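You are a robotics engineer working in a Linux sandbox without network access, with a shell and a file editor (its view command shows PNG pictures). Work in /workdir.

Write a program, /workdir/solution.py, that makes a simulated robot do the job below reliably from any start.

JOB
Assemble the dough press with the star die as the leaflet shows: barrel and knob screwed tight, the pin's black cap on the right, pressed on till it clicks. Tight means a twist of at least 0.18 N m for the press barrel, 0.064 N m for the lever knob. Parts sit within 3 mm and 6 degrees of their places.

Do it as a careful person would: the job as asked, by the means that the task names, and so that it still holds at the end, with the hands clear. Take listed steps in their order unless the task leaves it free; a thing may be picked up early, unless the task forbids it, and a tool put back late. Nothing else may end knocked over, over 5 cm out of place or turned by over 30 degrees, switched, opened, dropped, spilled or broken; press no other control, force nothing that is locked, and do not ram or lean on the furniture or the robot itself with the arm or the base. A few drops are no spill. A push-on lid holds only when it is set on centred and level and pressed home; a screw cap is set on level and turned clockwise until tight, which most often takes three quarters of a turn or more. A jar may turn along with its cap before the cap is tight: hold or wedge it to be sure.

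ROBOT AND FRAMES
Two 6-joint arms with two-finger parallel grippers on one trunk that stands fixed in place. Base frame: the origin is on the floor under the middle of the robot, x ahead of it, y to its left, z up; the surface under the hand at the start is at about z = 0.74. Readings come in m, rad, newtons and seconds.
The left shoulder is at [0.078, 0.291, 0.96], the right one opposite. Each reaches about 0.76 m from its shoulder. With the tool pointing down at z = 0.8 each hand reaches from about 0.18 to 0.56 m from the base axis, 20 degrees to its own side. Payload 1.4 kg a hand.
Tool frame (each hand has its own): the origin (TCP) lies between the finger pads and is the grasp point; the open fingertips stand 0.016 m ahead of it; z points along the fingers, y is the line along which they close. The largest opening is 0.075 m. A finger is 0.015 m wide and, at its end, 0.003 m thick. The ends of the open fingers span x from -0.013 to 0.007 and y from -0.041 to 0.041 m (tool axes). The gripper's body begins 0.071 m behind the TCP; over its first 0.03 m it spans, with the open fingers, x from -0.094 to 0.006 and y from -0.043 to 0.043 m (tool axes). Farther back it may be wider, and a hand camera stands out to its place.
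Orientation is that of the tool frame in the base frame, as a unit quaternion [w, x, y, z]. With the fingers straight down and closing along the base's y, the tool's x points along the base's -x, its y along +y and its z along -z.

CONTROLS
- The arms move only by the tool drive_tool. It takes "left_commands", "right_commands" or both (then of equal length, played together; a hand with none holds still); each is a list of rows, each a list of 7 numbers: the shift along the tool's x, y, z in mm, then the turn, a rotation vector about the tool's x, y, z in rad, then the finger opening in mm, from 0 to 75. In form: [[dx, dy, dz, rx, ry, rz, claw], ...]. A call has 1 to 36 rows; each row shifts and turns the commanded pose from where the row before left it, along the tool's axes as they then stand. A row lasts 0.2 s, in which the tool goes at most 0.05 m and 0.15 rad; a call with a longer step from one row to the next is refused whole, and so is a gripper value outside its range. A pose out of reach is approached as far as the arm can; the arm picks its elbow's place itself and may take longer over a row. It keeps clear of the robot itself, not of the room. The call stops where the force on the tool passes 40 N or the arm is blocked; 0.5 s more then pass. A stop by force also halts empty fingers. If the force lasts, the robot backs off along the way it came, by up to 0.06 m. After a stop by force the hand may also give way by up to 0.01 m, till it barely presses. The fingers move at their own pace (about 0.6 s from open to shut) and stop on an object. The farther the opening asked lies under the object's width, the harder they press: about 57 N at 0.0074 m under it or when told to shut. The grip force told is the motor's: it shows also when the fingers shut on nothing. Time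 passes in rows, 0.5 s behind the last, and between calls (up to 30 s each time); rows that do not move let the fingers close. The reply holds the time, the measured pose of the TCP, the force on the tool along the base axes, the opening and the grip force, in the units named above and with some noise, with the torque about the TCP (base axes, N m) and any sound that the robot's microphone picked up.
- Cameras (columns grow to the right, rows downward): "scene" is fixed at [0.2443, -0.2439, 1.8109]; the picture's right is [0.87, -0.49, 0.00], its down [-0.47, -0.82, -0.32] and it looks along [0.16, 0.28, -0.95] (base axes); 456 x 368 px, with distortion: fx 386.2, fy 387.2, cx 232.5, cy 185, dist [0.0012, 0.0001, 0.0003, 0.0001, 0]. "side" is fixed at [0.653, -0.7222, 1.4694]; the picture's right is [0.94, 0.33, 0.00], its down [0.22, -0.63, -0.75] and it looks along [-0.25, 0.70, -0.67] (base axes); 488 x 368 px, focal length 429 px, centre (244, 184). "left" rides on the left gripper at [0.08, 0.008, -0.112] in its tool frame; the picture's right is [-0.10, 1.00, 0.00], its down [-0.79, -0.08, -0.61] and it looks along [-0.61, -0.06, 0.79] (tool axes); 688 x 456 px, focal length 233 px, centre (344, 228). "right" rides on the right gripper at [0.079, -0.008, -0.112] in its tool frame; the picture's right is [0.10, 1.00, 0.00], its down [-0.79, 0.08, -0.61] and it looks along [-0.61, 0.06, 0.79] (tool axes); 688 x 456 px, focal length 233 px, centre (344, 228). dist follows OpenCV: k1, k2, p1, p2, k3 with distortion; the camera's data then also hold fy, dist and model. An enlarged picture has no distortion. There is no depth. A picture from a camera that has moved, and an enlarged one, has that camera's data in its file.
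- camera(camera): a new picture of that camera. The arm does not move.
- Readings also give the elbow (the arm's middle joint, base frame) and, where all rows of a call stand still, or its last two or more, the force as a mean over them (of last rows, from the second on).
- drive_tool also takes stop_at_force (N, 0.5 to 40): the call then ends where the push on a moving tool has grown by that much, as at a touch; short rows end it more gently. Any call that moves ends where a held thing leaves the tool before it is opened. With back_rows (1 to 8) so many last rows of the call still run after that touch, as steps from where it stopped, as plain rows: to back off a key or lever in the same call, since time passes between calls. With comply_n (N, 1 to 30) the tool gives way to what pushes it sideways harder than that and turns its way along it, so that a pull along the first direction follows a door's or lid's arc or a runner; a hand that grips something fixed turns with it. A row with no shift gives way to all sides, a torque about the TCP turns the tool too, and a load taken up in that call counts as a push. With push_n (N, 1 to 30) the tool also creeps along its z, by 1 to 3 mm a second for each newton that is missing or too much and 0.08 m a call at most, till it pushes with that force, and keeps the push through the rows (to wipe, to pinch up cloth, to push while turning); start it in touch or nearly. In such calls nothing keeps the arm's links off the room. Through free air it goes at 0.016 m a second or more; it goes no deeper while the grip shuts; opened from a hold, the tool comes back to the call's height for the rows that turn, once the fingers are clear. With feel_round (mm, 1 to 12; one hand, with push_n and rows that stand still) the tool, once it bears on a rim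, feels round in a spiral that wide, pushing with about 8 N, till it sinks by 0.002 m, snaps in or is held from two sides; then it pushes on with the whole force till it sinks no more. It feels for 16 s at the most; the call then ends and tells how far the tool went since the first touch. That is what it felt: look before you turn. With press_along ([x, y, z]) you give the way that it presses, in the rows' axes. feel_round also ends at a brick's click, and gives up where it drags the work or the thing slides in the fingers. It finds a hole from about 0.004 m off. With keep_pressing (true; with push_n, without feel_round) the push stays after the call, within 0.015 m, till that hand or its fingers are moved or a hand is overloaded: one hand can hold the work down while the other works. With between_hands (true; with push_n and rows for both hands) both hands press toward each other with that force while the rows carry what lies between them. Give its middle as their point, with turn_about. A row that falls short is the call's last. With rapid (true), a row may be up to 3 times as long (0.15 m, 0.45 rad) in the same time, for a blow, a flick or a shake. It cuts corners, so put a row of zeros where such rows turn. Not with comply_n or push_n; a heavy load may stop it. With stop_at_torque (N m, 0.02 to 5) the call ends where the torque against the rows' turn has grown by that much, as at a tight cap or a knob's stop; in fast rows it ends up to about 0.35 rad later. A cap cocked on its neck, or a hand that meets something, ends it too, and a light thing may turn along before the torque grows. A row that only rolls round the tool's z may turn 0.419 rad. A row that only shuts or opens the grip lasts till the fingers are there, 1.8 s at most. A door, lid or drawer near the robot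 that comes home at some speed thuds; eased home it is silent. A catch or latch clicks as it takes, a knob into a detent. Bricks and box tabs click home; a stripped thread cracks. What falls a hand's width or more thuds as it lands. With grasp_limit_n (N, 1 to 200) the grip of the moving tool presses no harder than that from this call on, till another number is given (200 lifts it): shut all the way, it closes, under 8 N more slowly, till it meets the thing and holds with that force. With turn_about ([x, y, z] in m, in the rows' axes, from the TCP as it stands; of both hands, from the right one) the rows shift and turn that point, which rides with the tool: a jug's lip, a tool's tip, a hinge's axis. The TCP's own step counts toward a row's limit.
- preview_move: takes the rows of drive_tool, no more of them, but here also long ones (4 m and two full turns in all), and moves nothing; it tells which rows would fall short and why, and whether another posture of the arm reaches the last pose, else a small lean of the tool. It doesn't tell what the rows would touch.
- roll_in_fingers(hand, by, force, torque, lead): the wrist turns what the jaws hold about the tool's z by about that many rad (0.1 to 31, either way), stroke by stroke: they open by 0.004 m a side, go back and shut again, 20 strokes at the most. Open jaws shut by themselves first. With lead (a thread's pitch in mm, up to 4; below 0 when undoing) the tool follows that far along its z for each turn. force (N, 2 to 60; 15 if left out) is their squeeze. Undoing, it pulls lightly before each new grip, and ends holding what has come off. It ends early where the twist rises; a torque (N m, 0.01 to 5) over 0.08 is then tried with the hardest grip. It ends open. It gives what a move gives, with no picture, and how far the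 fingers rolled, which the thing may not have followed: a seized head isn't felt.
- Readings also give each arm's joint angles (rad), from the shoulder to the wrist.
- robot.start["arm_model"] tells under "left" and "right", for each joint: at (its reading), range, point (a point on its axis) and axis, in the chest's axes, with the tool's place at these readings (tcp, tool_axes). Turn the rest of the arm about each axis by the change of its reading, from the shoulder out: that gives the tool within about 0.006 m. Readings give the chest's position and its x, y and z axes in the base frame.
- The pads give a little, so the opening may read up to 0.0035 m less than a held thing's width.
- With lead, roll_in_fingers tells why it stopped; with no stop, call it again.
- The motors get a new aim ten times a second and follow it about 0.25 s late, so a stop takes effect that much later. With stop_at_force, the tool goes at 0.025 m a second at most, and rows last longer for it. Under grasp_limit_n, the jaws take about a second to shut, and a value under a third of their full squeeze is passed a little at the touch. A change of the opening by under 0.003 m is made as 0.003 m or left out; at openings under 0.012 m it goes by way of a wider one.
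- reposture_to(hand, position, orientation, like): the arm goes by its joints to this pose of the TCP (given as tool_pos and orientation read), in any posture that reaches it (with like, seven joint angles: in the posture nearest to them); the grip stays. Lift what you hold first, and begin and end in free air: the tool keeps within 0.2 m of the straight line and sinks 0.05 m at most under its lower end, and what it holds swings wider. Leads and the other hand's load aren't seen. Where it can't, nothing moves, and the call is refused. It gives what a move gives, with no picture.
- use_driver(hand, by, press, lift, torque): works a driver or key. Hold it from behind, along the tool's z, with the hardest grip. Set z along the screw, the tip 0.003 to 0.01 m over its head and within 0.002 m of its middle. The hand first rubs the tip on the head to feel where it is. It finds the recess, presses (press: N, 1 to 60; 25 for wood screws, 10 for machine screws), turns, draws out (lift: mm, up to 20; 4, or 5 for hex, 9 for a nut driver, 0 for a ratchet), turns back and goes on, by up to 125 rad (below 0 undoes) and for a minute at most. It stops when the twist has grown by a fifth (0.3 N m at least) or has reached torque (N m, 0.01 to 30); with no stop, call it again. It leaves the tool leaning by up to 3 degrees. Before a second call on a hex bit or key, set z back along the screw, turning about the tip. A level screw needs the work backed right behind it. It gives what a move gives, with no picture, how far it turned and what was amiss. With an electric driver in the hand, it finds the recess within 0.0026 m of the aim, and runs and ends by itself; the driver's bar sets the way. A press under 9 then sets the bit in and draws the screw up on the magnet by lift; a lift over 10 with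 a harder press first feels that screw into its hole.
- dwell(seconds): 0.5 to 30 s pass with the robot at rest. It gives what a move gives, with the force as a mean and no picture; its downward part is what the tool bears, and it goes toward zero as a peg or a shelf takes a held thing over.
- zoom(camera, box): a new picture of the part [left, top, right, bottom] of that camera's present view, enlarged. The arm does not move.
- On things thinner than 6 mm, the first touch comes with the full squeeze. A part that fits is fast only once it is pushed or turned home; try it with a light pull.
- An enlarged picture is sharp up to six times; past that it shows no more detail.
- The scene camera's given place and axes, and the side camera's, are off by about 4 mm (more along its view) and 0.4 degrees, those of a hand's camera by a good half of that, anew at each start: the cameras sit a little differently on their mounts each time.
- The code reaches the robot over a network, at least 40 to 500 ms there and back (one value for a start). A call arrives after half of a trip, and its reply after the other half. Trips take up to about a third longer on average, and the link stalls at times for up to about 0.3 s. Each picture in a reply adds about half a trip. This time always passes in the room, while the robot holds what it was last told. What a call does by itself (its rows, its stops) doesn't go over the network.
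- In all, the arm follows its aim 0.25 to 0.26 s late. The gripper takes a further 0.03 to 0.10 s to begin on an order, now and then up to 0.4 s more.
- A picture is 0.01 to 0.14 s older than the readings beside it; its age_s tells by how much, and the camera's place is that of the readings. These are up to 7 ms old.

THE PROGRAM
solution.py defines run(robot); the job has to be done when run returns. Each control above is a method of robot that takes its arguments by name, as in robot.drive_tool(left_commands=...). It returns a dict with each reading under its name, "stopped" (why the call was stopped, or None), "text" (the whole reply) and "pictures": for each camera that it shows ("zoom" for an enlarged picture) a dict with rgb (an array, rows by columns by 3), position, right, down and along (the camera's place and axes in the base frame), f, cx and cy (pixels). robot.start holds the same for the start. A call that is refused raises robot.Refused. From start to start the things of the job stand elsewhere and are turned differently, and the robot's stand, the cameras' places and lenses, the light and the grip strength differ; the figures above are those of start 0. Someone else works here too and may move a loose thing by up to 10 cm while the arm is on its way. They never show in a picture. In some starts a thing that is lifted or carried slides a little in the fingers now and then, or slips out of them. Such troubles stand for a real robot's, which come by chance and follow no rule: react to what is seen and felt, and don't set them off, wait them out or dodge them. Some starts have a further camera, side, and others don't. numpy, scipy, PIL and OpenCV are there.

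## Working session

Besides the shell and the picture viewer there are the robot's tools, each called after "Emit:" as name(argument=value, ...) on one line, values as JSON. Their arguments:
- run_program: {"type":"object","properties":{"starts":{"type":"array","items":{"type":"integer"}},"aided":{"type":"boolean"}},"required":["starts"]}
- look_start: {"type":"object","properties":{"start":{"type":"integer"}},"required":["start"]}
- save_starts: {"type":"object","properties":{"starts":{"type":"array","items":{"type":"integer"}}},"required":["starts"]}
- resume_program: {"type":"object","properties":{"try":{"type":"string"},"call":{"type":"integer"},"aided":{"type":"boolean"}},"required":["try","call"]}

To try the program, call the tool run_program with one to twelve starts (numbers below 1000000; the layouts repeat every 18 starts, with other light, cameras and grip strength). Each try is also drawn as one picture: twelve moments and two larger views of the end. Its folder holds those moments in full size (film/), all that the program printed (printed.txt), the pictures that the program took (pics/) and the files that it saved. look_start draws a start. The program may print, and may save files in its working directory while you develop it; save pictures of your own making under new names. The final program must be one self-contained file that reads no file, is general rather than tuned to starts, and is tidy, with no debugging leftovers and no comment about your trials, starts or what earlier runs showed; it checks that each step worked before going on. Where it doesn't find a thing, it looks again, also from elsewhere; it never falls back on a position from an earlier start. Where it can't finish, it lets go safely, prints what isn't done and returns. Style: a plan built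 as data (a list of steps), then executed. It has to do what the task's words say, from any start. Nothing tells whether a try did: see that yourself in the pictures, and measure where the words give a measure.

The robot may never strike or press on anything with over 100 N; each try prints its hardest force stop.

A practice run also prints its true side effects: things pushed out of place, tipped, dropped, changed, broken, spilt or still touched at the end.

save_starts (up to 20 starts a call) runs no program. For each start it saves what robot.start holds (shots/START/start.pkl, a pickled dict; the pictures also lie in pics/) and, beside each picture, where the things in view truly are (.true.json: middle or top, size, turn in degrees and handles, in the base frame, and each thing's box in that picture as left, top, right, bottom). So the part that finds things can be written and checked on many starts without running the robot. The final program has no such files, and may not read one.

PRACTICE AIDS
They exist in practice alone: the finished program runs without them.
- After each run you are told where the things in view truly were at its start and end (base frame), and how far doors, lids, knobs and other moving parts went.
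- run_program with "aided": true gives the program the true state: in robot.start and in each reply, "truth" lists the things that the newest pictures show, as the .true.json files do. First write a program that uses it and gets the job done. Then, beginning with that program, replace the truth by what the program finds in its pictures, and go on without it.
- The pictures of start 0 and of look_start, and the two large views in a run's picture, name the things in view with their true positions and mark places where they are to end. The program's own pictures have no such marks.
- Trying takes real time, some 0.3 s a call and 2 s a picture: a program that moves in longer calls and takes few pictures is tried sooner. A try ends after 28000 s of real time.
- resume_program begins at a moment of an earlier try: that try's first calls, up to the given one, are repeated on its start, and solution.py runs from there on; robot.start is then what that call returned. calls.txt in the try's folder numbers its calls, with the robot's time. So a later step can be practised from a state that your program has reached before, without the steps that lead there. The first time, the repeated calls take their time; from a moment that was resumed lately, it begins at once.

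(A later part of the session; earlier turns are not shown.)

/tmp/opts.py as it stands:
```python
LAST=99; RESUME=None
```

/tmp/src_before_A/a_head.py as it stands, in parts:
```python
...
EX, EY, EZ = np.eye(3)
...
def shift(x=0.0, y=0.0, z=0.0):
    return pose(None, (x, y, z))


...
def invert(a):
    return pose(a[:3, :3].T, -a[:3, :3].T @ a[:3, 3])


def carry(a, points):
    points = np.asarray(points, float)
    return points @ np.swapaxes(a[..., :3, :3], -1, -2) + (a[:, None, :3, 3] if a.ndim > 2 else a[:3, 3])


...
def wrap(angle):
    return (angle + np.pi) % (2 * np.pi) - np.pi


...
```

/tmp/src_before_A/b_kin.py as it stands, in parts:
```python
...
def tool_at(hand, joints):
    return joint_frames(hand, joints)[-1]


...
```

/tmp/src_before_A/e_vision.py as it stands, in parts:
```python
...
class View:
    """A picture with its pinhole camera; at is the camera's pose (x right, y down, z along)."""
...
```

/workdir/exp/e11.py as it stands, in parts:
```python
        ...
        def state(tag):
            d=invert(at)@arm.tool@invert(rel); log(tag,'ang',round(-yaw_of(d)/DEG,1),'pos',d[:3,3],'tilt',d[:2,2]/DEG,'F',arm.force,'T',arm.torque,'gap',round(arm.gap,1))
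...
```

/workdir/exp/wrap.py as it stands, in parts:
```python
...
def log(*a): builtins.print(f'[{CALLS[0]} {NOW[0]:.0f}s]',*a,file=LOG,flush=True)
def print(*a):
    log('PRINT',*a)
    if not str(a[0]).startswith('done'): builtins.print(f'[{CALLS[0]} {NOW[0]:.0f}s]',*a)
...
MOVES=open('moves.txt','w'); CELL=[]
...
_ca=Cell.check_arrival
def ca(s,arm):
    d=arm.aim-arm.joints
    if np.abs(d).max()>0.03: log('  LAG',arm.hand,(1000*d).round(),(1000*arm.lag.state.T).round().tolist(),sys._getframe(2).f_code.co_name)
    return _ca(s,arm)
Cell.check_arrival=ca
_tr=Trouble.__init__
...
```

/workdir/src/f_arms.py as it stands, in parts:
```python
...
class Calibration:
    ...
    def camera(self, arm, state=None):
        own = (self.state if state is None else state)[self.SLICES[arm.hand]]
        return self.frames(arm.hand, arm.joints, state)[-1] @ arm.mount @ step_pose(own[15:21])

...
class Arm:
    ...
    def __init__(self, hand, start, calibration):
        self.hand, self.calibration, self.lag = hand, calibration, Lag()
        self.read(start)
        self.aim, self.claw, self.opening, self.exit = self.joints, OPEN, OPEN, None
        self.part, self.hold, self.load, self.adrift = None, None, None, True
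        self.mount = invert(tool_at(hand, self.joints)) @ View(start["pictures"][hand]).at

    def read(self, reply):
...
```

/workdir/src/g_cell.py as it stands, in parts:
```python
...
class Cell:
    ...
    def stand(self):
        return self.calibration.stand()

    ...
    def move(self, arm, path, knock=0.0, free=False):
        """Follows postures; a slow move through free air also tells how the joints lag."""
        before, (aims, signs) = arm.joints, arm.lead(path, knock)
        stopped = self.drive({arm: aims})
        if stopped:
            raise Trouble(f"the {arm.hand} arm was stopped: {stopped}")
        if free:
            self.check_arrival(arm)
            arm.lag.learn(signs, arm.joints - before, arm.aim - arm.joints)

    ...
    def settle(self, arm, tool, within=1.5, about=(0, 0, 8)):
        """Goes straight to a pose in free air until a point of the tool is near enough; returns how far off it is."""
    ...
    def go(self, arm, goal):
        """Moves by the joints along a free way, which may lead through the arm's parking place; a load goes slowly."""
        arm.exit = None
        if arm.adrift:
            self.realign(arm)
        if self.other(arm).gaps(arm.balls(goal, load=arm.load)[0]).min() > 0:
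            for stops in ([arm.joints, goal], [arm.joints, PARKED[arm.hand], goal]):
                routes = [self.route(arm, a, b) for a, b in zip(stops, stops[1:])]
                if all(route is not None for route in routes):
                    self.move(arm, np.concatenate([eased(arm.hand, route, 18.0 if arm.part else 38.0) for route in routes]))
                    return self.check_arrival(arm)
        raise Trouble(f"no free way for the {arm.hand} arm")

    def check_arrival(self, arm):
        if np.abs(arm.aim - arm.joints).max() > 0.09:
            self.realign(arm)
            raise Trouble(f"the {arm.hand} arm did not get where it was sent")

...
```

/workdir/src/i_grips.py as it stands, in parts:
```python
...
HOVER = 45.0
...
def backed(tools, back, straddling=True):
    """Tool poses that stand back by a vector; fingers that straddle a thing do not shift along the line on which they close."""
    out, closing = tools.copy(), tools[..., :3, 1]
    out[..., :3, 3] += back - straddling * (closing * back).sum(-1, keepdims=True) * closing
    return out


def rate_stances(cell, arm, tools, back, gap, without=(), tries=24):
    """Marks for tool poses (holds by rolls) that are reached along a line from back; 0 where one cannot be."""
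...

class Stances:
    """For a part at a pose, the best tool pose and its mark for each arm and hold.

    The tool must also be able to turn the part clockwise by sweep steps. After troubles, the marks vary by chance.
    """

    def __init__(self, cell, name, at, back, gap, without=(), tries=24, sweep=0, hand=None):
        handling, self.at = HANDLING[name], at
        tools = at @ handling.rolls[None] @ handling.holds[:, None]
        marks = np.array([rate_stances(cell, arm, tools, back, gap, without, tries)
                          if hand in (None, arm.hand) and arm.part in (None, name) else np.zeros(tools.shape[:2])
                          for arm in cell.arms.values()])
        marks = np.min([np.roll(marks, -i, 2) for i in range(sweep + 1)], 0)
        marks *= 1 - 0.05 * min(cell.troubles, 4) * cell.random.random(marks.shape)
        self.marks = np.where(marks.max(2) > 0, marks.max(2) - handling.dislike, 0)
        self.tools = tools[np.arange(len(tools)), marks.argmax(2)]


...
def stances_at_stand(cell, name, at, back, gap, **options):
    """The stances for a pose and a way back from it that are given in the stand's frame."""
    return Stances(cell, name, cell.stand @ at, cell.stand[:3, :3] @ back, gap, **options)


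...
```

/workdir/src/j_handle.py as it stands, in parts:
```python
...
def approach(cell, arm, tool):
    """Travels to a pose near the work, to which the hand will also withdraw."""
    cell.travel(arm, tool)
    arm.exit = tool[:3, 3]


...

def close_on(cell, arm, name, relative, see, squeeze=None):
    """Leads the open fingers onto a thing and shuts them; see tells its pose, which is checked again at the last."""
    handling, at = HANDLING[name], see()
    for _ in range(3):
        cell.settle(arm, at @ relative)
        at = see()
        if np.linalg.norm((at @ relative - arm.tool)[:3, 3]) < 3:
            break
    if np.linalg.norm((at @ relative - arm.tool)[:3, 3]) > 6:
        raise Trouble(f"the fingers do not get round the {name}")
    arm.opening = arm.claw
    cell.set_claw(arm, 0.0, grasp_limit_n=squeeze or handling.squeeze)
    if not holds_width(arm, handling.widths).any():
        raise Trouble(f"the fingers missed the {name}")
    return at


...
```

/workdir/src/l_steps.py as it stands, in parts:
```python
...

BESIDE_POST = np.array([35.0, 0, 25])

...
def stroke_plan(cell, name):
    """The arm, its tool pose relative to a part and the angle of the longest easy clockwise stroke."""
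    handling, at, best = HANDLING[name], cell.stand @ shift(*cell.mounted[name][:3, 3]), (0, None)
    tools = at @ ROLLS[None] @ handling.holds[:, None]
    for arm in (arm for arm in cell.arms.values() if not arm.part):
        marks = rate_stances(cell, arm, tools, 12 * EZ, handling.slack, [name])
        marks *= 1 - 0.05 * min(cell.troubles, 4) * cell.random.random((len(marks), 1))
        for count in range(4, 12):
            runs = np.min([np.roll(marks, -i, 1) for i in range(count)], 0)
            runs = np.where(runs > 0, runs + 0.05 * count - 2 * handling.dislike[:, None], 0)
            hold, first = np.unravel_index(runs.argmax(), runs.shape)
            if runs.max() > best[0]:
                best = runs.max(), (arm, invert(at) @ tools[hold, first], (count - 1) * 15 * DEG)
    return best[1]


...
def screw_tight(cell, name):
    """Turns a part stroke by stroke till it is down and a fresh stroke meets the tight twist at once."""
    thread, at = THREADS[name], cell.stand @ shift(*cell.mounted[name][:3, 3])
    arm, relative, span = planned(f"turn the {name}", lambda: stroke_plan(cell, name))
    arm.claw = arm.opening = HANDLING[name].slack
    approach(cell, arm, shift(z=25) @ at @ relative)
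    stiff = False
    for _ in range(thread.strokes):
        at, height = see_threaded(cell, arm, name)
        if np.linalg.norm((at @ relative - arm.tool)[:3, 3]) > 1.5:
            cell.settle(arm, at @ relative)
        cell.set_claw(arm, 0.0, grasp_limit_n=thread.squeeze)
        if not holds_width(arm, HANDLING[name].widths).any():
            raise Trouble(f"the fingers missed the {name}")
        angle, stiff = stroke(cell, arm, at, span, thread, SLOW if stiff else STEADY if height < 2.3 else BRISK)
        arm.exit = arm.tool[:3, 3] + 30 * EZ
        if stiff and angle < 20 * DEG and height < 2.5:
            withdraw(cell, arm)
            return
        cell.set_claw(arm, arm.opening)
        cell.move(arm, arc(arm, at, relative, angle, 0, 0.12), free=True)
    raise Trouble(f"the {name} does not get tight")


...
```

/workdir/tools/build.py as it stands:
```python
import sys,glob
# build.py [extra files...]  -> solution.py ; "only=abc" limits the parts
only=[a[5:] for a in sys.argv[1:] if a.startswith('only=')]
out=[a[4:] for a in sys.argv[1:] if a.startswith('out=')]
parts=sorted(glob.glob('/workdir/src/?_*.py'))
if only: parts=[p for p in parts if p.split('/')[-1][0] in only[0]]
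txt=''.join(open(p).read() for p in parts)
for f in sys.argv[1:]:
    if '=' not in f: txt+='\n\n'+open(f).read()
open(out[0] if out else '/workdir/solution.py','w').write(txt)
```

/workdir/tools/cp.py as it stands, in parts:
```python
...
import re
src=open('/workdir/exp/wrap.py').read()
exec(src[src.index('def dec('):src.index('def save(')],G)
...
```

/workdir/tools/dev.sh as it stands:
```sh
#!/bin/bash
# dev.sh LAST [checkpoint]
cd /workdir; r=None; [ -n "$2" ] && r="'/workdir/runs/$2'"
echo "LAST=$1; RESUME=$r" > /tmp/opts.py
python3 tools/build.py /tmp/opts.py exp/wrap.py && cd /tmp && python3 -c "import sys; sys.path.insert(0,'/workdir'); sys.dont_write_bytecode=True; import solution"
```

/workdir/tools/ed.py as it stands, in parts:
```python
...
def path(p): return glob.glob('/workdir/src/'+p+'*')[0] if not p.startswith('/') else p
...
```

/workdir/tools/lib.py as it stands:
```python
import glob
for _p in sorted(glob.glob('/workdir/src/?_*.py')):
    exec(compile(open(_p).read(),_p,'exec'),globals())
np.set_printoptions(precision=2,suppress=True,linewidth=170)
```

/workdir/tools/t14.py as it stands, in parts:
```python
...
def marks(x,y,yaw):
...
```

```bash
cd /workdir; cat > /tmp/e1.py <<'E'
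import sys; sys.path.insert(0,'/workdir/tools'); from ed import *
sub('j_handle','''def close_on(cell''','''def straddle(cell, arm, tool):
    """Leads the open fingers round a thing: first into its middle plane, then along that."""
    before = backed(tool, (arm.tool - tool)[:3, 3])
    if np.linalg.norm((before - tool)[:3, 3]) > 12 and np.linalg.norm((before - arm.tool)[:3, 3]) > 3:
        cell.settle(arm, before, 3.0)
    cell.settle(arm, tool)


def close_on(cell''')
sub('j_handle','        cell.settle(arm, at @ relative)\n','        straddle(cell, arm, at @ relative)\n')
sub('l_steps','            cell.settle(arm, at @ relative)\n','            straddle(cell, arm, at @ relative)\n')
sub('l_steps','BESIDE_POST = np.array([35.0, 0, 25])','BESIDE_POST = np.array([45.0, 0, 25])')
sub('l_steps','''        marks = rate_stances(cell, arm, tools, 12 * EZ, handling.slack, [name])
        marks *= 1 - 0.05 * min(cell.troubles, 4) * cell.random.random((len(marks), 1))
        for count in range(4, 12):
            runs = np.min([np.roll(marks, -i, 1) for i in range(count)], 0)
''','''        marks = rate_stances(cell, arm, tools, 12 * EZ, handling.slack, [name])
        marks *= 1 - 0.05 * min(cell.troubles, 4) * cell.random.random((len(marks), 1))
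        starts = rate_stances(cell, arm, tools, HOVER * EZ, handling.slack, [name]) * sight_of_stand(cell, arm, tools)
        for count in range(4, 12):
            runs = np.min([starts] + [np.roll(marks, -i, 1) for i in range(count)], 0)
''')
sub('l_steps','approach(cell, arm, shift(z=25) @ at @ relative)','approach(cell, arm, backed(at @ relative, HOVER * EZ))')
sub('i_grips','''class Stances:
''','''LANDMARKS = np.array([(0, 79, z) for z in range(30, 191, 20)] + list(itertools.product((-31, 31), (-38, 12), [66]))
                     + list(itertools.product((-55, 55), (-107, 0, 107), [20])), float)


def sight_of_stand(cell, arm, tools):
    """A factor on the marks of tool poses, which is less than 1 where little of the stand is before the hand's camera."""
    local = carry(np.linalg.inv(tools.reshape(-1, 4, 4) @ arm.mount) @ cell.stand, LANDMARKS)
    seen = (np.abs(local[..., :2]) < arm.field * local[..., 2:]).all(2).sum(1)
    return np.minimum(0.65 + 0.07 * seen, 1).reshape(tools.shape[:-2])


class Stances:
''')
sub('i_grips','tries=24, sweep=0, hand=None):','tries=24, sweep=0, hand=None, watching=False):')
sub('i_grips','''        marks *= 1 - 0.05 * min(cell.troubles, 4) * cell.random.random(marks.shape)
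''','''        marks *= 1 - 0.05 * min(cell.troubles, 4) * cell.random.random(marks.shape)
        if watching:
            marks *= [sight_of_stand(cell, arm, tools) for arm in cell.arms.values()]
''')
sub('i_grips','cell.stand[:3, :3] @ back, gap, **options)','cell.stand[:3, :3] @ back, gap, watching=True, **options)')
sub('f_arms','''        self.mount = invert(tool_at(hand, self.joints)) @ View(start["pictures"][hand]).at
''','''        view = View(start["pictures"][hand])
        self.mount, self.field = invert(tool_at(hand, self.joints)) @ view.at, 0.95 * view.centre / view.f
''')
sub('g_cell','''        if free:
            self.check_arrival(arm)
''','''        if free:
            self.check_arrival(arm, path[-1], 18.0)
''')
sub('g_cell','return self.check_arrival(arm)','return self.check_arrival(arm, goal, 30.0)')
sub('g_cell','''    def check_arrival(self, arm):
        if np.abs(arm.aim - arm.joints).max() > 0.09:
''','''    def check_arrival(self, arm, goal, within):
        off = np.linalg.norm((tool_at(arm.hand, goal) - tool_at(arm.hand, arm.joints))[:3, 3])
        if off > within or np.abs(arm.aim - arm.joints).max() > 0.09:
''')
E
python3 /tmp/e1.py
python3 - <<'E'
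p='/workdir/exp/wrap.py'; s=open(p).read()
a=s.index('def ca(s,arm):'); b=s.index('Cell.check_arrival=ca')
s=s[:a]+'''def ca(s,arm,goal,within):
    d=arm.aim-arm.joints; off=np.linalg.norm((tool_at(arm.hand,goal)-tool_at(arm.hand,arm.joints))[:3,3])
    builtins.print('ARR',CALLS[0],sys._getframe(2).f_code.co_name,f'{off:.1f}',file=MOVES)
    if np.abs(d).max()>0.04 or off>11: log('  LAG',arm.hand,f'off {off:.0f}',(1000*d).round(),(1000*arm.lag.state.T).round().tolist(),sys._getframe(2).f_code.co_name)
    return _ca(s,arm,goal,within)
'''+s[b:]
open(p,'w').write(s)
E
cat tools/fake.py | head -80; python3 tools/build.py; time tools/py fake.py -q 0 1 2 3 5 6 7 8 9 10 11 12 15 16 17
```

```text
# offline dry run of the plan with a perfect robot
from bp import *
import sys,time,traceback
import lib
G=vars(lib)
START=pickle.load(open('/workdir/shots/0/start.pkl','rb'))
class Robot:
    start=START
    class Refused(Exception): pass
ROWS=[0]; LOG=[]
def note(*a): LOG.append(' '.join(map(str,a)))
def drive(self,aims,**o):
    if not all(np.isfinite(p).all() and joint_room(p).min()>-0.15 for p in aims.values()): raise Trouble("a move leads out of reach")
    n=0
    for arm,p in aims.items():
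        p=arm.paced(p); n=max(n,len(p)); arm.aim=p[-1]
        if 'stop_at_torque' in o:
            self.strokes+=1
            if self.strokes>9: arm.aim=arm.joints; return 'torque'
        arm.joints=p[-1]; arm.gap=arm.claw if arm.claw>0 else (self.width if self.width else 0)
    ROWS[0]+=n+3
    if len(aims)==2: self.heard+='heard: snap'
def set_claw(self,arm,claw,**o):
    arm.claw=claw; arm.gap=claw if claw>0 else self.width; ROWS[0]+=6
Cell.drive=drive; Cell.set_claw=set_claw; Cell.width=0; Cell.strokes=0
Lag.at=lambda s,signs: np.zeros(6)*signs
Arm.strain=lambda s,*a,**k: np.zeros(6)
Cell.look=lambda s,*a,**k: None
Cell.realign=lambda s,arm: None
Cell.see_stand=lambda s,arm,view=None: s.stand
Cell.see_loose=lambda s,arm,name,doubt=5: s.loose[name]
def see_mounted(s,arm,name,stand,view=None,looser=0):
    if name in('barrel','knob') and s.strokes>6: s.mounted[name]=seat_of(s,name)
    return True
Cell.see_mounted=see_mounted
Cell.see_load=lambda s,arm: True
G['holds_width']=lambda arm,w: np.array([True])
class FScan:
    def __init__(s,cell,arm=None): pass
    def update(s,wary=False): pass
    def map_backdrop(s): pass
    def map_clutter(s): pass
G['Scan']=FScan
def wrap_fn(name,fmt):
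    f=G[name]
    def g(*a,**k):
        t=time.time(); r=f(*a,**k); note('  ',name,fmt(r,*a,**k),f'{time.time()-t:.1f}s'); return r
    G[name]=g
wrap_fn('plan_haul',lambda r,cell,name,seat=None,rests=None: r and f'{name} {r.arm.hand} hold {r.hold} mark {r.mark:.2f} rest {None if r.rest is None else (r.rest.at[:3,3].round(),round(np.degrees(np.arccos(r.rest.at[2,2]))))}')
wrap_fn('carry_stand',lambda r,cell,arm,hold,path: f'{arm.hand} hold {hold} {path[0]*[1,1,1/DEG]} -> {path[-1]*[1,1,1/DEG]}')
wrap_fn('stand_routes',lambda r,cell,plan: r and f'{r[0][0]:.1f} {r[0][2]}')
wrap_fn('stroke_plan',lambda r,cell,name: r and f'{name} {r[0].hand} {r[2]/DEG:.0f}')
_st=G['screw_tight']
_route=Cell.route
def route(s,arm,start,goal):
    t=time.time(); r=_route(s,arm,start,goal)
    if time.time()-t>1.5: note('   route',arm.hand,r is not None and len(r),f'{time.time()-t:.1f}s')
    return r
Cell.route=route
def make(n):
    d=pickle.load(open(f'/workdir/view/lay{n}.pkl','rb')); cell=Cell(Robot())
    cell.calibration.set_stand(d['stand'],1); cell.lost_stand=False; cell.loose=dict(d['loose']); cell.backdrop.foot=d['foot']; cell.inland=d['inland']
    cell.clutter=[Body([Convex('white',c)],np.eye(4)) for c in d['clutter']]
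    return cell
def dry(n,verbose=True):
    cell=make(n); LOG.clear(); ROWS[0]=0; t0=time.time(); bad=[]
    for words,part,action,options in PLAN:
        for tr in range(4):
            cell.troubles=tr; t=time.time(); r0=ROWS[0]
            if action is _st: cell.strokes=0
            try:
                if tr: recover(cell,last)
                action(cell,**options); note('done',words[:30],f'{time.time()-t:.1f}s cpu {0.2*(ROWS[0]-r0):.0f}s'); break
            except Trouble as e:
                last=e; tb=traceback.extract_tb(e.__traceback__); note('TROUBLE',words[:30],e,'<'.join(f.name for f in tb[::-1])); bad.append(LOG[-1])
        else:
            bad.append('GAVE UP'); break
    print('LAYOUT',n,f'cpu {time.time()-t0:.0f}s move {0.2*ROWS[0]:.0f}s stand',placing(cell.stand)*[1,1,1/DEG], 'carries',sum('carry_stand' in l for l in LOG),'rests',sum('plan_haul' in l and 'None' not in l for l in LOG),flush=True)
    print('\n'.join(LOG if verbose else bad),flush=True)
    return cell
LAYOUT 0 cpu 17s move 597s stand [ 470.   70. -105.] carries 1 rests 1

LAYOUT 1 cpu 25s move 629s stand [ 460.   40. -105.] carries 2 rests 1

LAYOUT 2 cpu 22s move 603s stand [ 500.   10. -105.] carries 1 rests 1

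LAYOUT 3 cpu 27s move 639s stand [ 470.   30. -105.] carries 2 rests 1

LAYOUT 5 cpu 18s move 598s stand [ 450.   60. -105.] carries 1 rests 1

LAYOUT 6 cpu 20s move 610s stand [ 480.   30. -101.] carries 2 rests 1

LAYOUT 7 cpu 19s move 583s stand [ 470.  110. -105.] carries 1 rests 1

LAYOUT 8 cpu 25s move 611s stand [ 460.   -0. -105.] carries 1 rests 2

LAYOUT 9 cpu 20s move 593s stand [ 490.  120. -113.] carries 1 rests 1

LAYOUT 10 cpu 24s move 621s stand [ 500.   10. -109.] carries 1 rests 2

LAYOUT 11 cpu 19s move 595s stand [ 450.   40. -105.] carries 1 rests 1

LAYOUT 12 cpu 32s move 676s stand [ 430.   40. -109.] carries 2 rests 2

LAYOUT 15 cpu 18s move 568s stand [ 480.   40. -105.] carries 1 rests 1

LAYOUT 16 cpu 33s move 650s stand [ 460.  -10. -105.] carries 2 rests 3

LAYOUT 17 cpu 20s move 626s stand [ 470.  100. -105.] carries 1 rests 2

real	5m37.427s
user	5m35.160s
sys	0m2.003s
```

```bash
cd /workdir; tools/py fake.py 0 9 12 | grep -E "stroke_plan|plan_haul (knob|barrel|cap|pin)"; grep -h stroke_plan runs/038*/log.txt; tools/dev.sh 99
```

```text
   plan_haul barrel right hold 19 mark 0.40 rest (array([308., -67., 768.]), 93) 2.7s
   plan_haul barrel left hold 14 mark 0.54 rest None 0.1s
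   stroke_plan barrel left 150 0.7s
   plan_haul pin left hold 10 mark 0.60 rest None 0.2s
   plan_haul cap right hold 5 mark 0.67 rest None 0.1s
   plan_haul knob left hold 3 mark 0.71 rest None 0.1s
   stroke_plan knob left 105 0.3s
   plan_haul barrel right hold 14 mark 0.53 rest None 0.1s
   stroke_plan barrel left 150 0.5s
   plan_haul pin left hold 12 mark 0.58 rest None 0.3s
   plan_haul cap right hold 0 mark 0.71 rest None 0.1s
   plan_haul knob left hold 3 mark 0.73 rest None 0.1s
   stroke_plan knob left 105 0.3s
   plan_haul barrel left hold 38 mark 0.41 rest (array([345., 315., 768.]), 93) 2.3s
   plan_haul barrel left hold 14 mark 0.60 rest None 0.1s
   stroke_plan barrel left 150 0.7s
   plan_haul pin left hold 10 mark 0.60 rest None 0.1s
   plan_haul cap right hold 0 mark 0.62 rest None 0.1s
   plan_haul knob left hold 3 mark 0.70 rest None 0.1s
   stroke_plan knob left 105 0.4s
[162 253s]  stroke_plan  barrel -> (right, [  4.2   0.   52.2 173.9   0.  -46.6], 1.83) 
[520 824s]  stroke_plan  knob -> (right, [  6.    1.6  23.7 168.8  22.2 -45.2], 1.83) 
[194 289s]  stroke_plan  barrel -> (left, [   4.    -1.1   52.2 -168.8   22.2   45.2], 2.62) 
[492 712s]  stroke_plan  knob -> (left, [   4.4   -2.5   24.7 -166.5   44.6   29.4], 2.09) 
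[164 212s]  stroke_plan  barrel -> (left, [   3.6   -2.1   52.2 -161.1   43.2   43.2], 2.36) 
[560 856s]  stroke_plan  knob -> (left, [   4.9   -1.3   24.7 -173.3   22.8   30.5], 2.09) 
[177 242s]  stroke_plan  barrel -> (left, [   2.9   -2.9   52.2 -151.2   62.6   40.5], 2.09) 
[471 695s]  stroke_plan  knob -> (left, [   4.4   -4.4   23.7 -151.2   62.6   40.5], 2.09) 
```

Emit:
run_program(starts=[8,5,2,15], aided=true)

```text
start 8: the program ran to its end; ended at 1489 s after 833 calls; force stops 0; side effects: press pin is still touched; picture: runs/039_start8/film.png
truly, at the start (base frame, m): press stand middle [0.415, 0.034, 0.837], turned -86.0 degrees; catch dish middle [0.565, 0.154, 0.751], turned -156.0 degrees; star die middle [0.231, -0.042, 0.747], turned -17.0 degrees; press piston middle [0.439, -0.247, 0.777], turned 77.0 degrees; press lever middle [0.329, 0.262, 0.756], turned 123.0 degrees; pivot pin middle [0.367, 0.137, 0.78], turned 86.0 degrees; press barrel middle [0.507, -0.102, 0.766], turned 127.0 degrees; pin cap middle [0.363, -0.151, 0.749], turned -131.0 degrees; lever knob middle [0.337, -0.084, 0.757], turned -167.0 degrees; pin block middle [0.367, 0.137, 0.762], turned -94.0 degrees; noodle die middle [0.278, -0.2, 0.747], turned 90.0 degrees; salt dough tub middle [0.308, -0.43, 0.771], turned -78.0 degrees; door lever middle [0.039, 0.472, 1.021], turned to -0.0 degrees (shut 0.0, open 40.0); play colour box middle [0.433, -0.425, 0.765], turned -97.0 degrees; dough press leaflet middle [0.716, -0.175, 0.873], turned -90.0 degrees
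truly, at the end (base frame, m): press stand middle [0.454, -0.002, 0.837], turned -105.0 degrees; catch dish middle [0.447, -0.002, 0.771], turned -156.0 degrees; star die middle [0.447, -0.001, 0.825], turned 88.0 degrees; press piston middle [0.447, -0.001, 0.87], turned 115.0 degrees; press lever middle [0.46, -0.004, 0.924], turned 75.0 degrees; pivot pin middle [0.424, -0.305, 0.801], turned 137.0 degrees; press barrel middle [0.446, 0.0, 0.85], turned -135.0 degrees; pin cap middle [0.363, -0.151, 0.749], turned -131.0 degrees; lever knob middle [0.337, -0.084, 0.757], turned -167.0 degrees; play colour box middle [0.433, -0.425, 0.765], turned -97.0 degrees; noodle die middle [0.271, -0.189, 0.747], turned 90.0 degrees; salt dough tub middle [0.308, -0.43, 0.771], turned -78.0 degrees; dough press leaflet middle [0.716, -0.175, 0.873], turned -90.0 degrees; brown carton left top flap middle [0.433, -0.615, 0.748], turned to 0.0 degrees (shut 90.0, open 0.0); brown carton left wall middle [0.353, -0.615, 0.748], turned to 2.0 degrees (shut 90.0, open 0.0); brown carton left bottom flap middle [0.273, -0.615, 0.748], turned to 0.0 degrees (shut 90.0, open 0.0)
truly, parts that move: door lever turns from 0 (shut) to 40 (open) degrees: -0 at the start, -0 to -0 on the way, -0 at the end; brown carton left bottom flap turns from 90 (shut) to 0 (open) degrees: 0 at the start, 0 to 0 on the way, 0 at the end; brown carton left wall turns from 90 (shut) to 0 (open) degrees: 2 at the start, 2 to 2 on the way, 2 at the end; brown carton front bottom flap turns from 90 (shut) to 0 (open) degrees: 0 at the start, 0 to 0 on the way, 0 at the end; brown carton left top flap turns from 90 (shut) to 0 (open) degrees: 0 at the start, 0 to 0 on the way, 0 at the end
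[384 625s] trouble with 'push the pin in from the left': the pin does not go through
[460 759s] trouble with 'push the pin in from the left': the pin does not go through
[535 895s] trouble with 'push the pin in from the left': the pin does not go through
[626 1066s] trouble with 'push the pin in from the left': the pin does not go through
[704 1209s] trouble with 'push the pin in from the left': the pin does not go through
[741 1287s] trouble with 'push the pin in from the left': the stand is not where it was
[803 1405s] trouble with 'push the pin in from the left': the pin does not go through
[833 1488s] while letting go: the left arm did not get where it was sent
[833 1488s] not done: push the pin in from the left; press the cap on from the right till it clicks; set the knob on the stud; screw the knob tight; centre the lever; push the pin's head home; see that the dish is still at its stop; take the hands clear
end 833 1488s cpu 75

start 5: the program ran to its end; ended at 1089 s after 642 calls; force stops 0; side effects: none; picture: runs/039_start5/film.png
truly, at the start (base frame, m): press stand middle [0.507, 0.091, 0.837], turned -93.0 degrees; catch dish middle [0.288, 0.168, 0.751], turned 102.0 degrees; star die middle [0.462, -0.161, 0.747], turned 91.0 degrees; press piston middle [0.406, 0.219, 0.777], turned 180.0 degrees; press lever middle [0.346, 0.335, 0.756], turned 97.0 degrees; pivot pin middle [0.515, 0.203, 0.78], turned 117.0 degrees; press barrel middle [0.588, -0.067, 0.766], turned 137.0 degrees; pin cap middle [0.397, -0.178, 0.749], turned -41.0 degrees; lever knob middle [0.466, -0.088, 0.757], turned 25.0 degrees; salt dough tub middle [0.358, -0.38, 0.771], turned -78.0 degrees; brown carton left bottom flap middle [0.323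, -0.565, 0.748], turned to 0.0 degrees (shut 90.0, open 0.0); brown carton front bottom flap middle [0.319, -0.595, 0.742], turned to 0.0 degrees (shut 90.0, open 0.0); brown carton left wall middle [0.403, -0.565, 0.748], turned to 2.0 degrees (shut 90.0, open 0.0); brown carton middle [0.403, -0.595, 0.742], turned -90.0 degrees; play colour box middle [0.483, -0.375, 0.765], turned -97.0 degrees; pin block middle [0.515, 0.203, 0.762], turned -63.0 degrees
truly, at the end (base frame, m): press stand middle [0.441, 0.072, 0.837], turned -104.0 degrees; catch dish middle [0.434, 0.072, 0.771], turned 154.0 degrees; star die middle [0.433, 0.074, 0.825], turned 123.0 degrees; press piston middle [0.434, 0.074, 0.87], turned 164.0 degrees; press lever middle [0.446, 0.071, 0.924], turned -103.0 degrees; pivot pin middle [0.517, 0.056, 0.919], turned 166.0 degrees; press barrel middle [0.434, 0.074, 0.85], turned -95.0 degrees; pin cap middle [0.509, 0.025, 0.919], turned -15.0 degrees; lever knob middle [0.378, 0.087, 0.947], turned 8.0 degrees; door lever middle [0.088, 0.522, 1.021], turned to -0.0 degrees (shut 0.0, open 40.0); salt dough tub middle [0.358, -0.38, 0.771], turned -78.0 degrees; noodle die middle [0.328, -0.15, 0.747], turned 90.0 degrees; play colour box middle [0.483, -0.375, 0.765], turned -97.0 degrees; brown carton left bottom flap middle [0.323, -0.565, 0.748], turned to 0.0 degrees (shut 90.0, open 0.0); brown carton front bottom flap middle [0.319, -0.595, 0.742], turned to 0.0 degrees (shut 90.0, open 0.0); brown carton left wall middle [0.403, -0.565, 0.748], turned to 2.0 degrees (shut 90.0, open 0.0)
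truly, parts that move: brown carton left bottom flap turns from 90 (shut) to 0 (open) degrees: 0 at the start, 0 to 0 on the way, 0 at the end; brown carton front bottom flap turns from 90 (shut) to 0 (open) degrees: 0 at the start, 0 to 0 on the way, 0 at the end; brown carton left wall turns from 90 (shut) to 0 (open) degrees: 2 at the start, 2 to 2 on the way, 2 at the end; brown carton left top flap turns from 90 (shut) to 0 (open) degrees: 0 at the start, 0 to 0 on the way, 0 at the end; door lever turns from 0 (shut) to 40 (open) degrees: -0 at the start, -0 to -0 on the way, -0 at the end
end 642 1089s cpu 48

start 2: the program ran to its end; ended at 1540 s after 750 calls; force stops 0; side effects: none; picture: runs/039_start2/film.png
truly, at the start (base frame, m): press stand middle [0.55, -0.004, 0.837], turned -80.0 degrees; catch dish middle [0.351, 0.069, 0.751], turned 118.0 degrees; star die middle [0.347, -0.071, 0.747], turned -156.0 degrees; press piston middle [0.545, -0.242, 0.777], turned 45.0 degrees; press lever middle [0.465, 0.244, 0.756], turned 18.0 degrees; pivot pin middle [0.601, 0.148, 0.78], turned 118.0 degrees; press barrel middle [0.647, -0.137, 0.766], turned -109.0 degrees; pin cap middle [0.512, -0.161, 0.749], turned 43.0 degrees; lever knob middle [0.427, -0.135, 0.757], turned 18.0 degrees; noodle die middle [0.378, -0.2, 0.747], turned 90.0 degrees; salt dough tub middle [0.408, -0.43, 0.771], turned -78.0 degrees; door lever middle [0.138, 0.472, 1.021], turned to -0.0 degrees (shut 0.0, open 40.0); pin block middle [0.601, 0.148, 0.762], turned -62.0 degrees; play colour box middle [0.533, -0.425, 0.765], turned -97.0 degrees
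truly, at the end (base frame, m): press stand middle [0.503, 0.019, 0.837], turned -108.0 degrees; catch dish middle [0.497, 0.021, 0.771], turned 124.0 degrees; star die middle [0.496, 0.021, 0.825], turned -128.0 degrees; press piston middle [0.496, 0.022, 0.87], turned 84.0 degrees; press lever middle [0.507, 0.018, 0.924], turned -108.0 degrees; pivot pin middle [0.577, -0.003, 0.919], turned 162.0 degrees; press barrel middle [0.496, 0.021, 0.85], turned 152.0 degrees; pin cap middle [0.567, -0.034, 0.919], turned -18.0 degrees; lever knob middle [0.441, 0.039, 0.947], turned 90.0 degrees; door lever middle [0.138, 0.472, 1.021], turned to -0.0 degrees (shut 0.0, open 40.0); salt dough tub middle [0.408, -0.43, 0.771], turned -78.0 degrees; noodle die middle [0.378, -0.2, 0.747], turned 90.0 degrees; door middle [-0.15, 0.472, 0.999], turned to 0.0 degrees (shut 0.0, open 100.0); play colour box middle [0.533, -0.425, 0.765], turned -97.0 degrees; brown carton left bottom flap middle [0.373, -0.615, 0.748], turned to 0.0 degrees (shut 90.0, open 0.0); brown carton front bottom flap middle [0.369, -0.645, 0.742], turned to 0.0 degrees (shut 90.0, open 0.0)
truly, parts that move: door lever turns from 0 (shut) to 40 (open) degrees: -0 at the start, -0 to -0 on the way, -0 at the end; door turns from 0 (shut) to 100 (open) degrees: 0 at the start, 0 to 0 on the way, 0 at the end; brown carton left bottom flap turns from 90 (shut) to 0 (open) degrees: 0 at the start, 0 to 0 on the way, 0 at the end; brown carton front bottom flap turns from 90 (shut) to 0 (open) degrees: 0 at the start, 0 to 0 on the way, 0 at the end; brown carton left wall turns from 90 (shut) to 0 (open) degrees: 2 at the start, 2 to 2 on the way, 2 at the end; brown carton left top flap turns from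 90 (shut) to 0 (open) degrees: 0 at the start, 0 to 0 on the way, 0 at the end
[412 820s] trouble with 'press the cap on from the right till it clicks': the cap is not where it was
end 750 1540s cpu 54

start 15: the program ran to its end; ended at 1186 s after 763 calls; force stops 0; side effects: none; picture: runs/039_start15/film.png
truly, at the start (base frame, m): press stand middle [0.505, 0.033, 0.837], turned -96.0 degrees; catch dish middle [0.274, 0.172, 0.751], turned -170.0 degrees; star die middle [0.327, 0.019, 0.747], turned 74.0 degrees; press piston middle [0.362, -0.107, 0.777], turned 90.0 degrees; press lever middle [0.387, 0.285, 0.756], turned 81.0 degrees; pivot pin middle [0.576, 0.145, 0.78], turned 97.0 degrees; press barrel middle [0.545, -0.099, 0.766], turned 151.0 degrees; pin cap middle [0.456, -0.221, 0.749], turned 176.0 degrees; lever knob middle [0.421, -0.076, 0.757], turned -6.0 degrees; noodle die middle [0.328, -0.2, 0.747], turned 90.0 degrees; pin block middle [0.576, 0.145, 0.762], turned -83.0 degrees; salt dough tub middle [0.358, -0.43, 0.771], turned -78.0 degrees
truly, at the end (base frame, m): press stand middle [0.415, 0.058, 0.837], turned -109.0 degrees; catch dish middle [0.41, 0.06, 0.771], turned -160.0 degrees; star die middle [0.408, 0.061, 0.825], turned 85.0 degrees; press piston middle [0.408, 0.061, 0.87], turned 112.0 degrees; press lever middle [0.419, 0.057, 0.924], turned -109.0 degrees; pivot pin middle [0.489, 0.035, 0.919], turned 161.0 degrees; press barrel middle [0.408, 0.06, 0.85], turned -139.0 degrees; pin cap middle [0.479, 0.005, 0.919], turned 161.0 degrees; lever knob middle [0.353, 0.079, 0.947], turned 63.0 degrees; salt dough tub middle [0.358, -0.43, 0.771], turned -78.0 degrees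; noodle die middle [0.328, -0.2, 0.747], turned 90.0 degrees; play colour box middle [0.483, -0.425, 0.765], turned -97.0 degrees; brown carton left bottom flap middle [0.323, -0.615, 0.748], turned to 0.0 degrees (shut 90.0, open 0.0); brown carton front bottom flap middle [0.319, -0.645, 0.742], turned to 0.0 degrees (shut 90.0, open 0.0); brown carton left wall middle [0.403, -0.615, 0.748], turned to 2.0 degrees (shut 90.0, open 0.0); door middle [-0.2, 0.472, 0.999], turned to 0.0 degrees (shut 0.0, open 100.0)
truly, parts that move: door turns from 0 (shut) to 100 (open) degrees: 0 at the start, 0 to 0 on the way, 0 at the end; brown carton left bottom flap turns from 90 (shut) to 0 (open) degrees: 0 at the start, 0 to 0 on the way, 0 at the end; brown carton front bottom flap turns from 90 (shut) to 0 (open) degrees: 0 at the start, 0 to 0 on the way, 0 at the end; brown carton left wall turns from 90 (shut) to 0 (open) degrees: 2 at the start, 2 to 2 on the way, 2 at the end; door lever turns from 0 (shut) to 40 (open) degrees: -0 at the start, -0 to -0 on the way, -0 at the end; brown carton left top flap turns from 90 (shut) to 0 (open) degrees: 0 at the start, 0 to 0 on the way, 0 at the end
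[77 107s] trouble with 'slide the dish under the shelf': the dish is not where it was
end 763 1186s cpu 57
```

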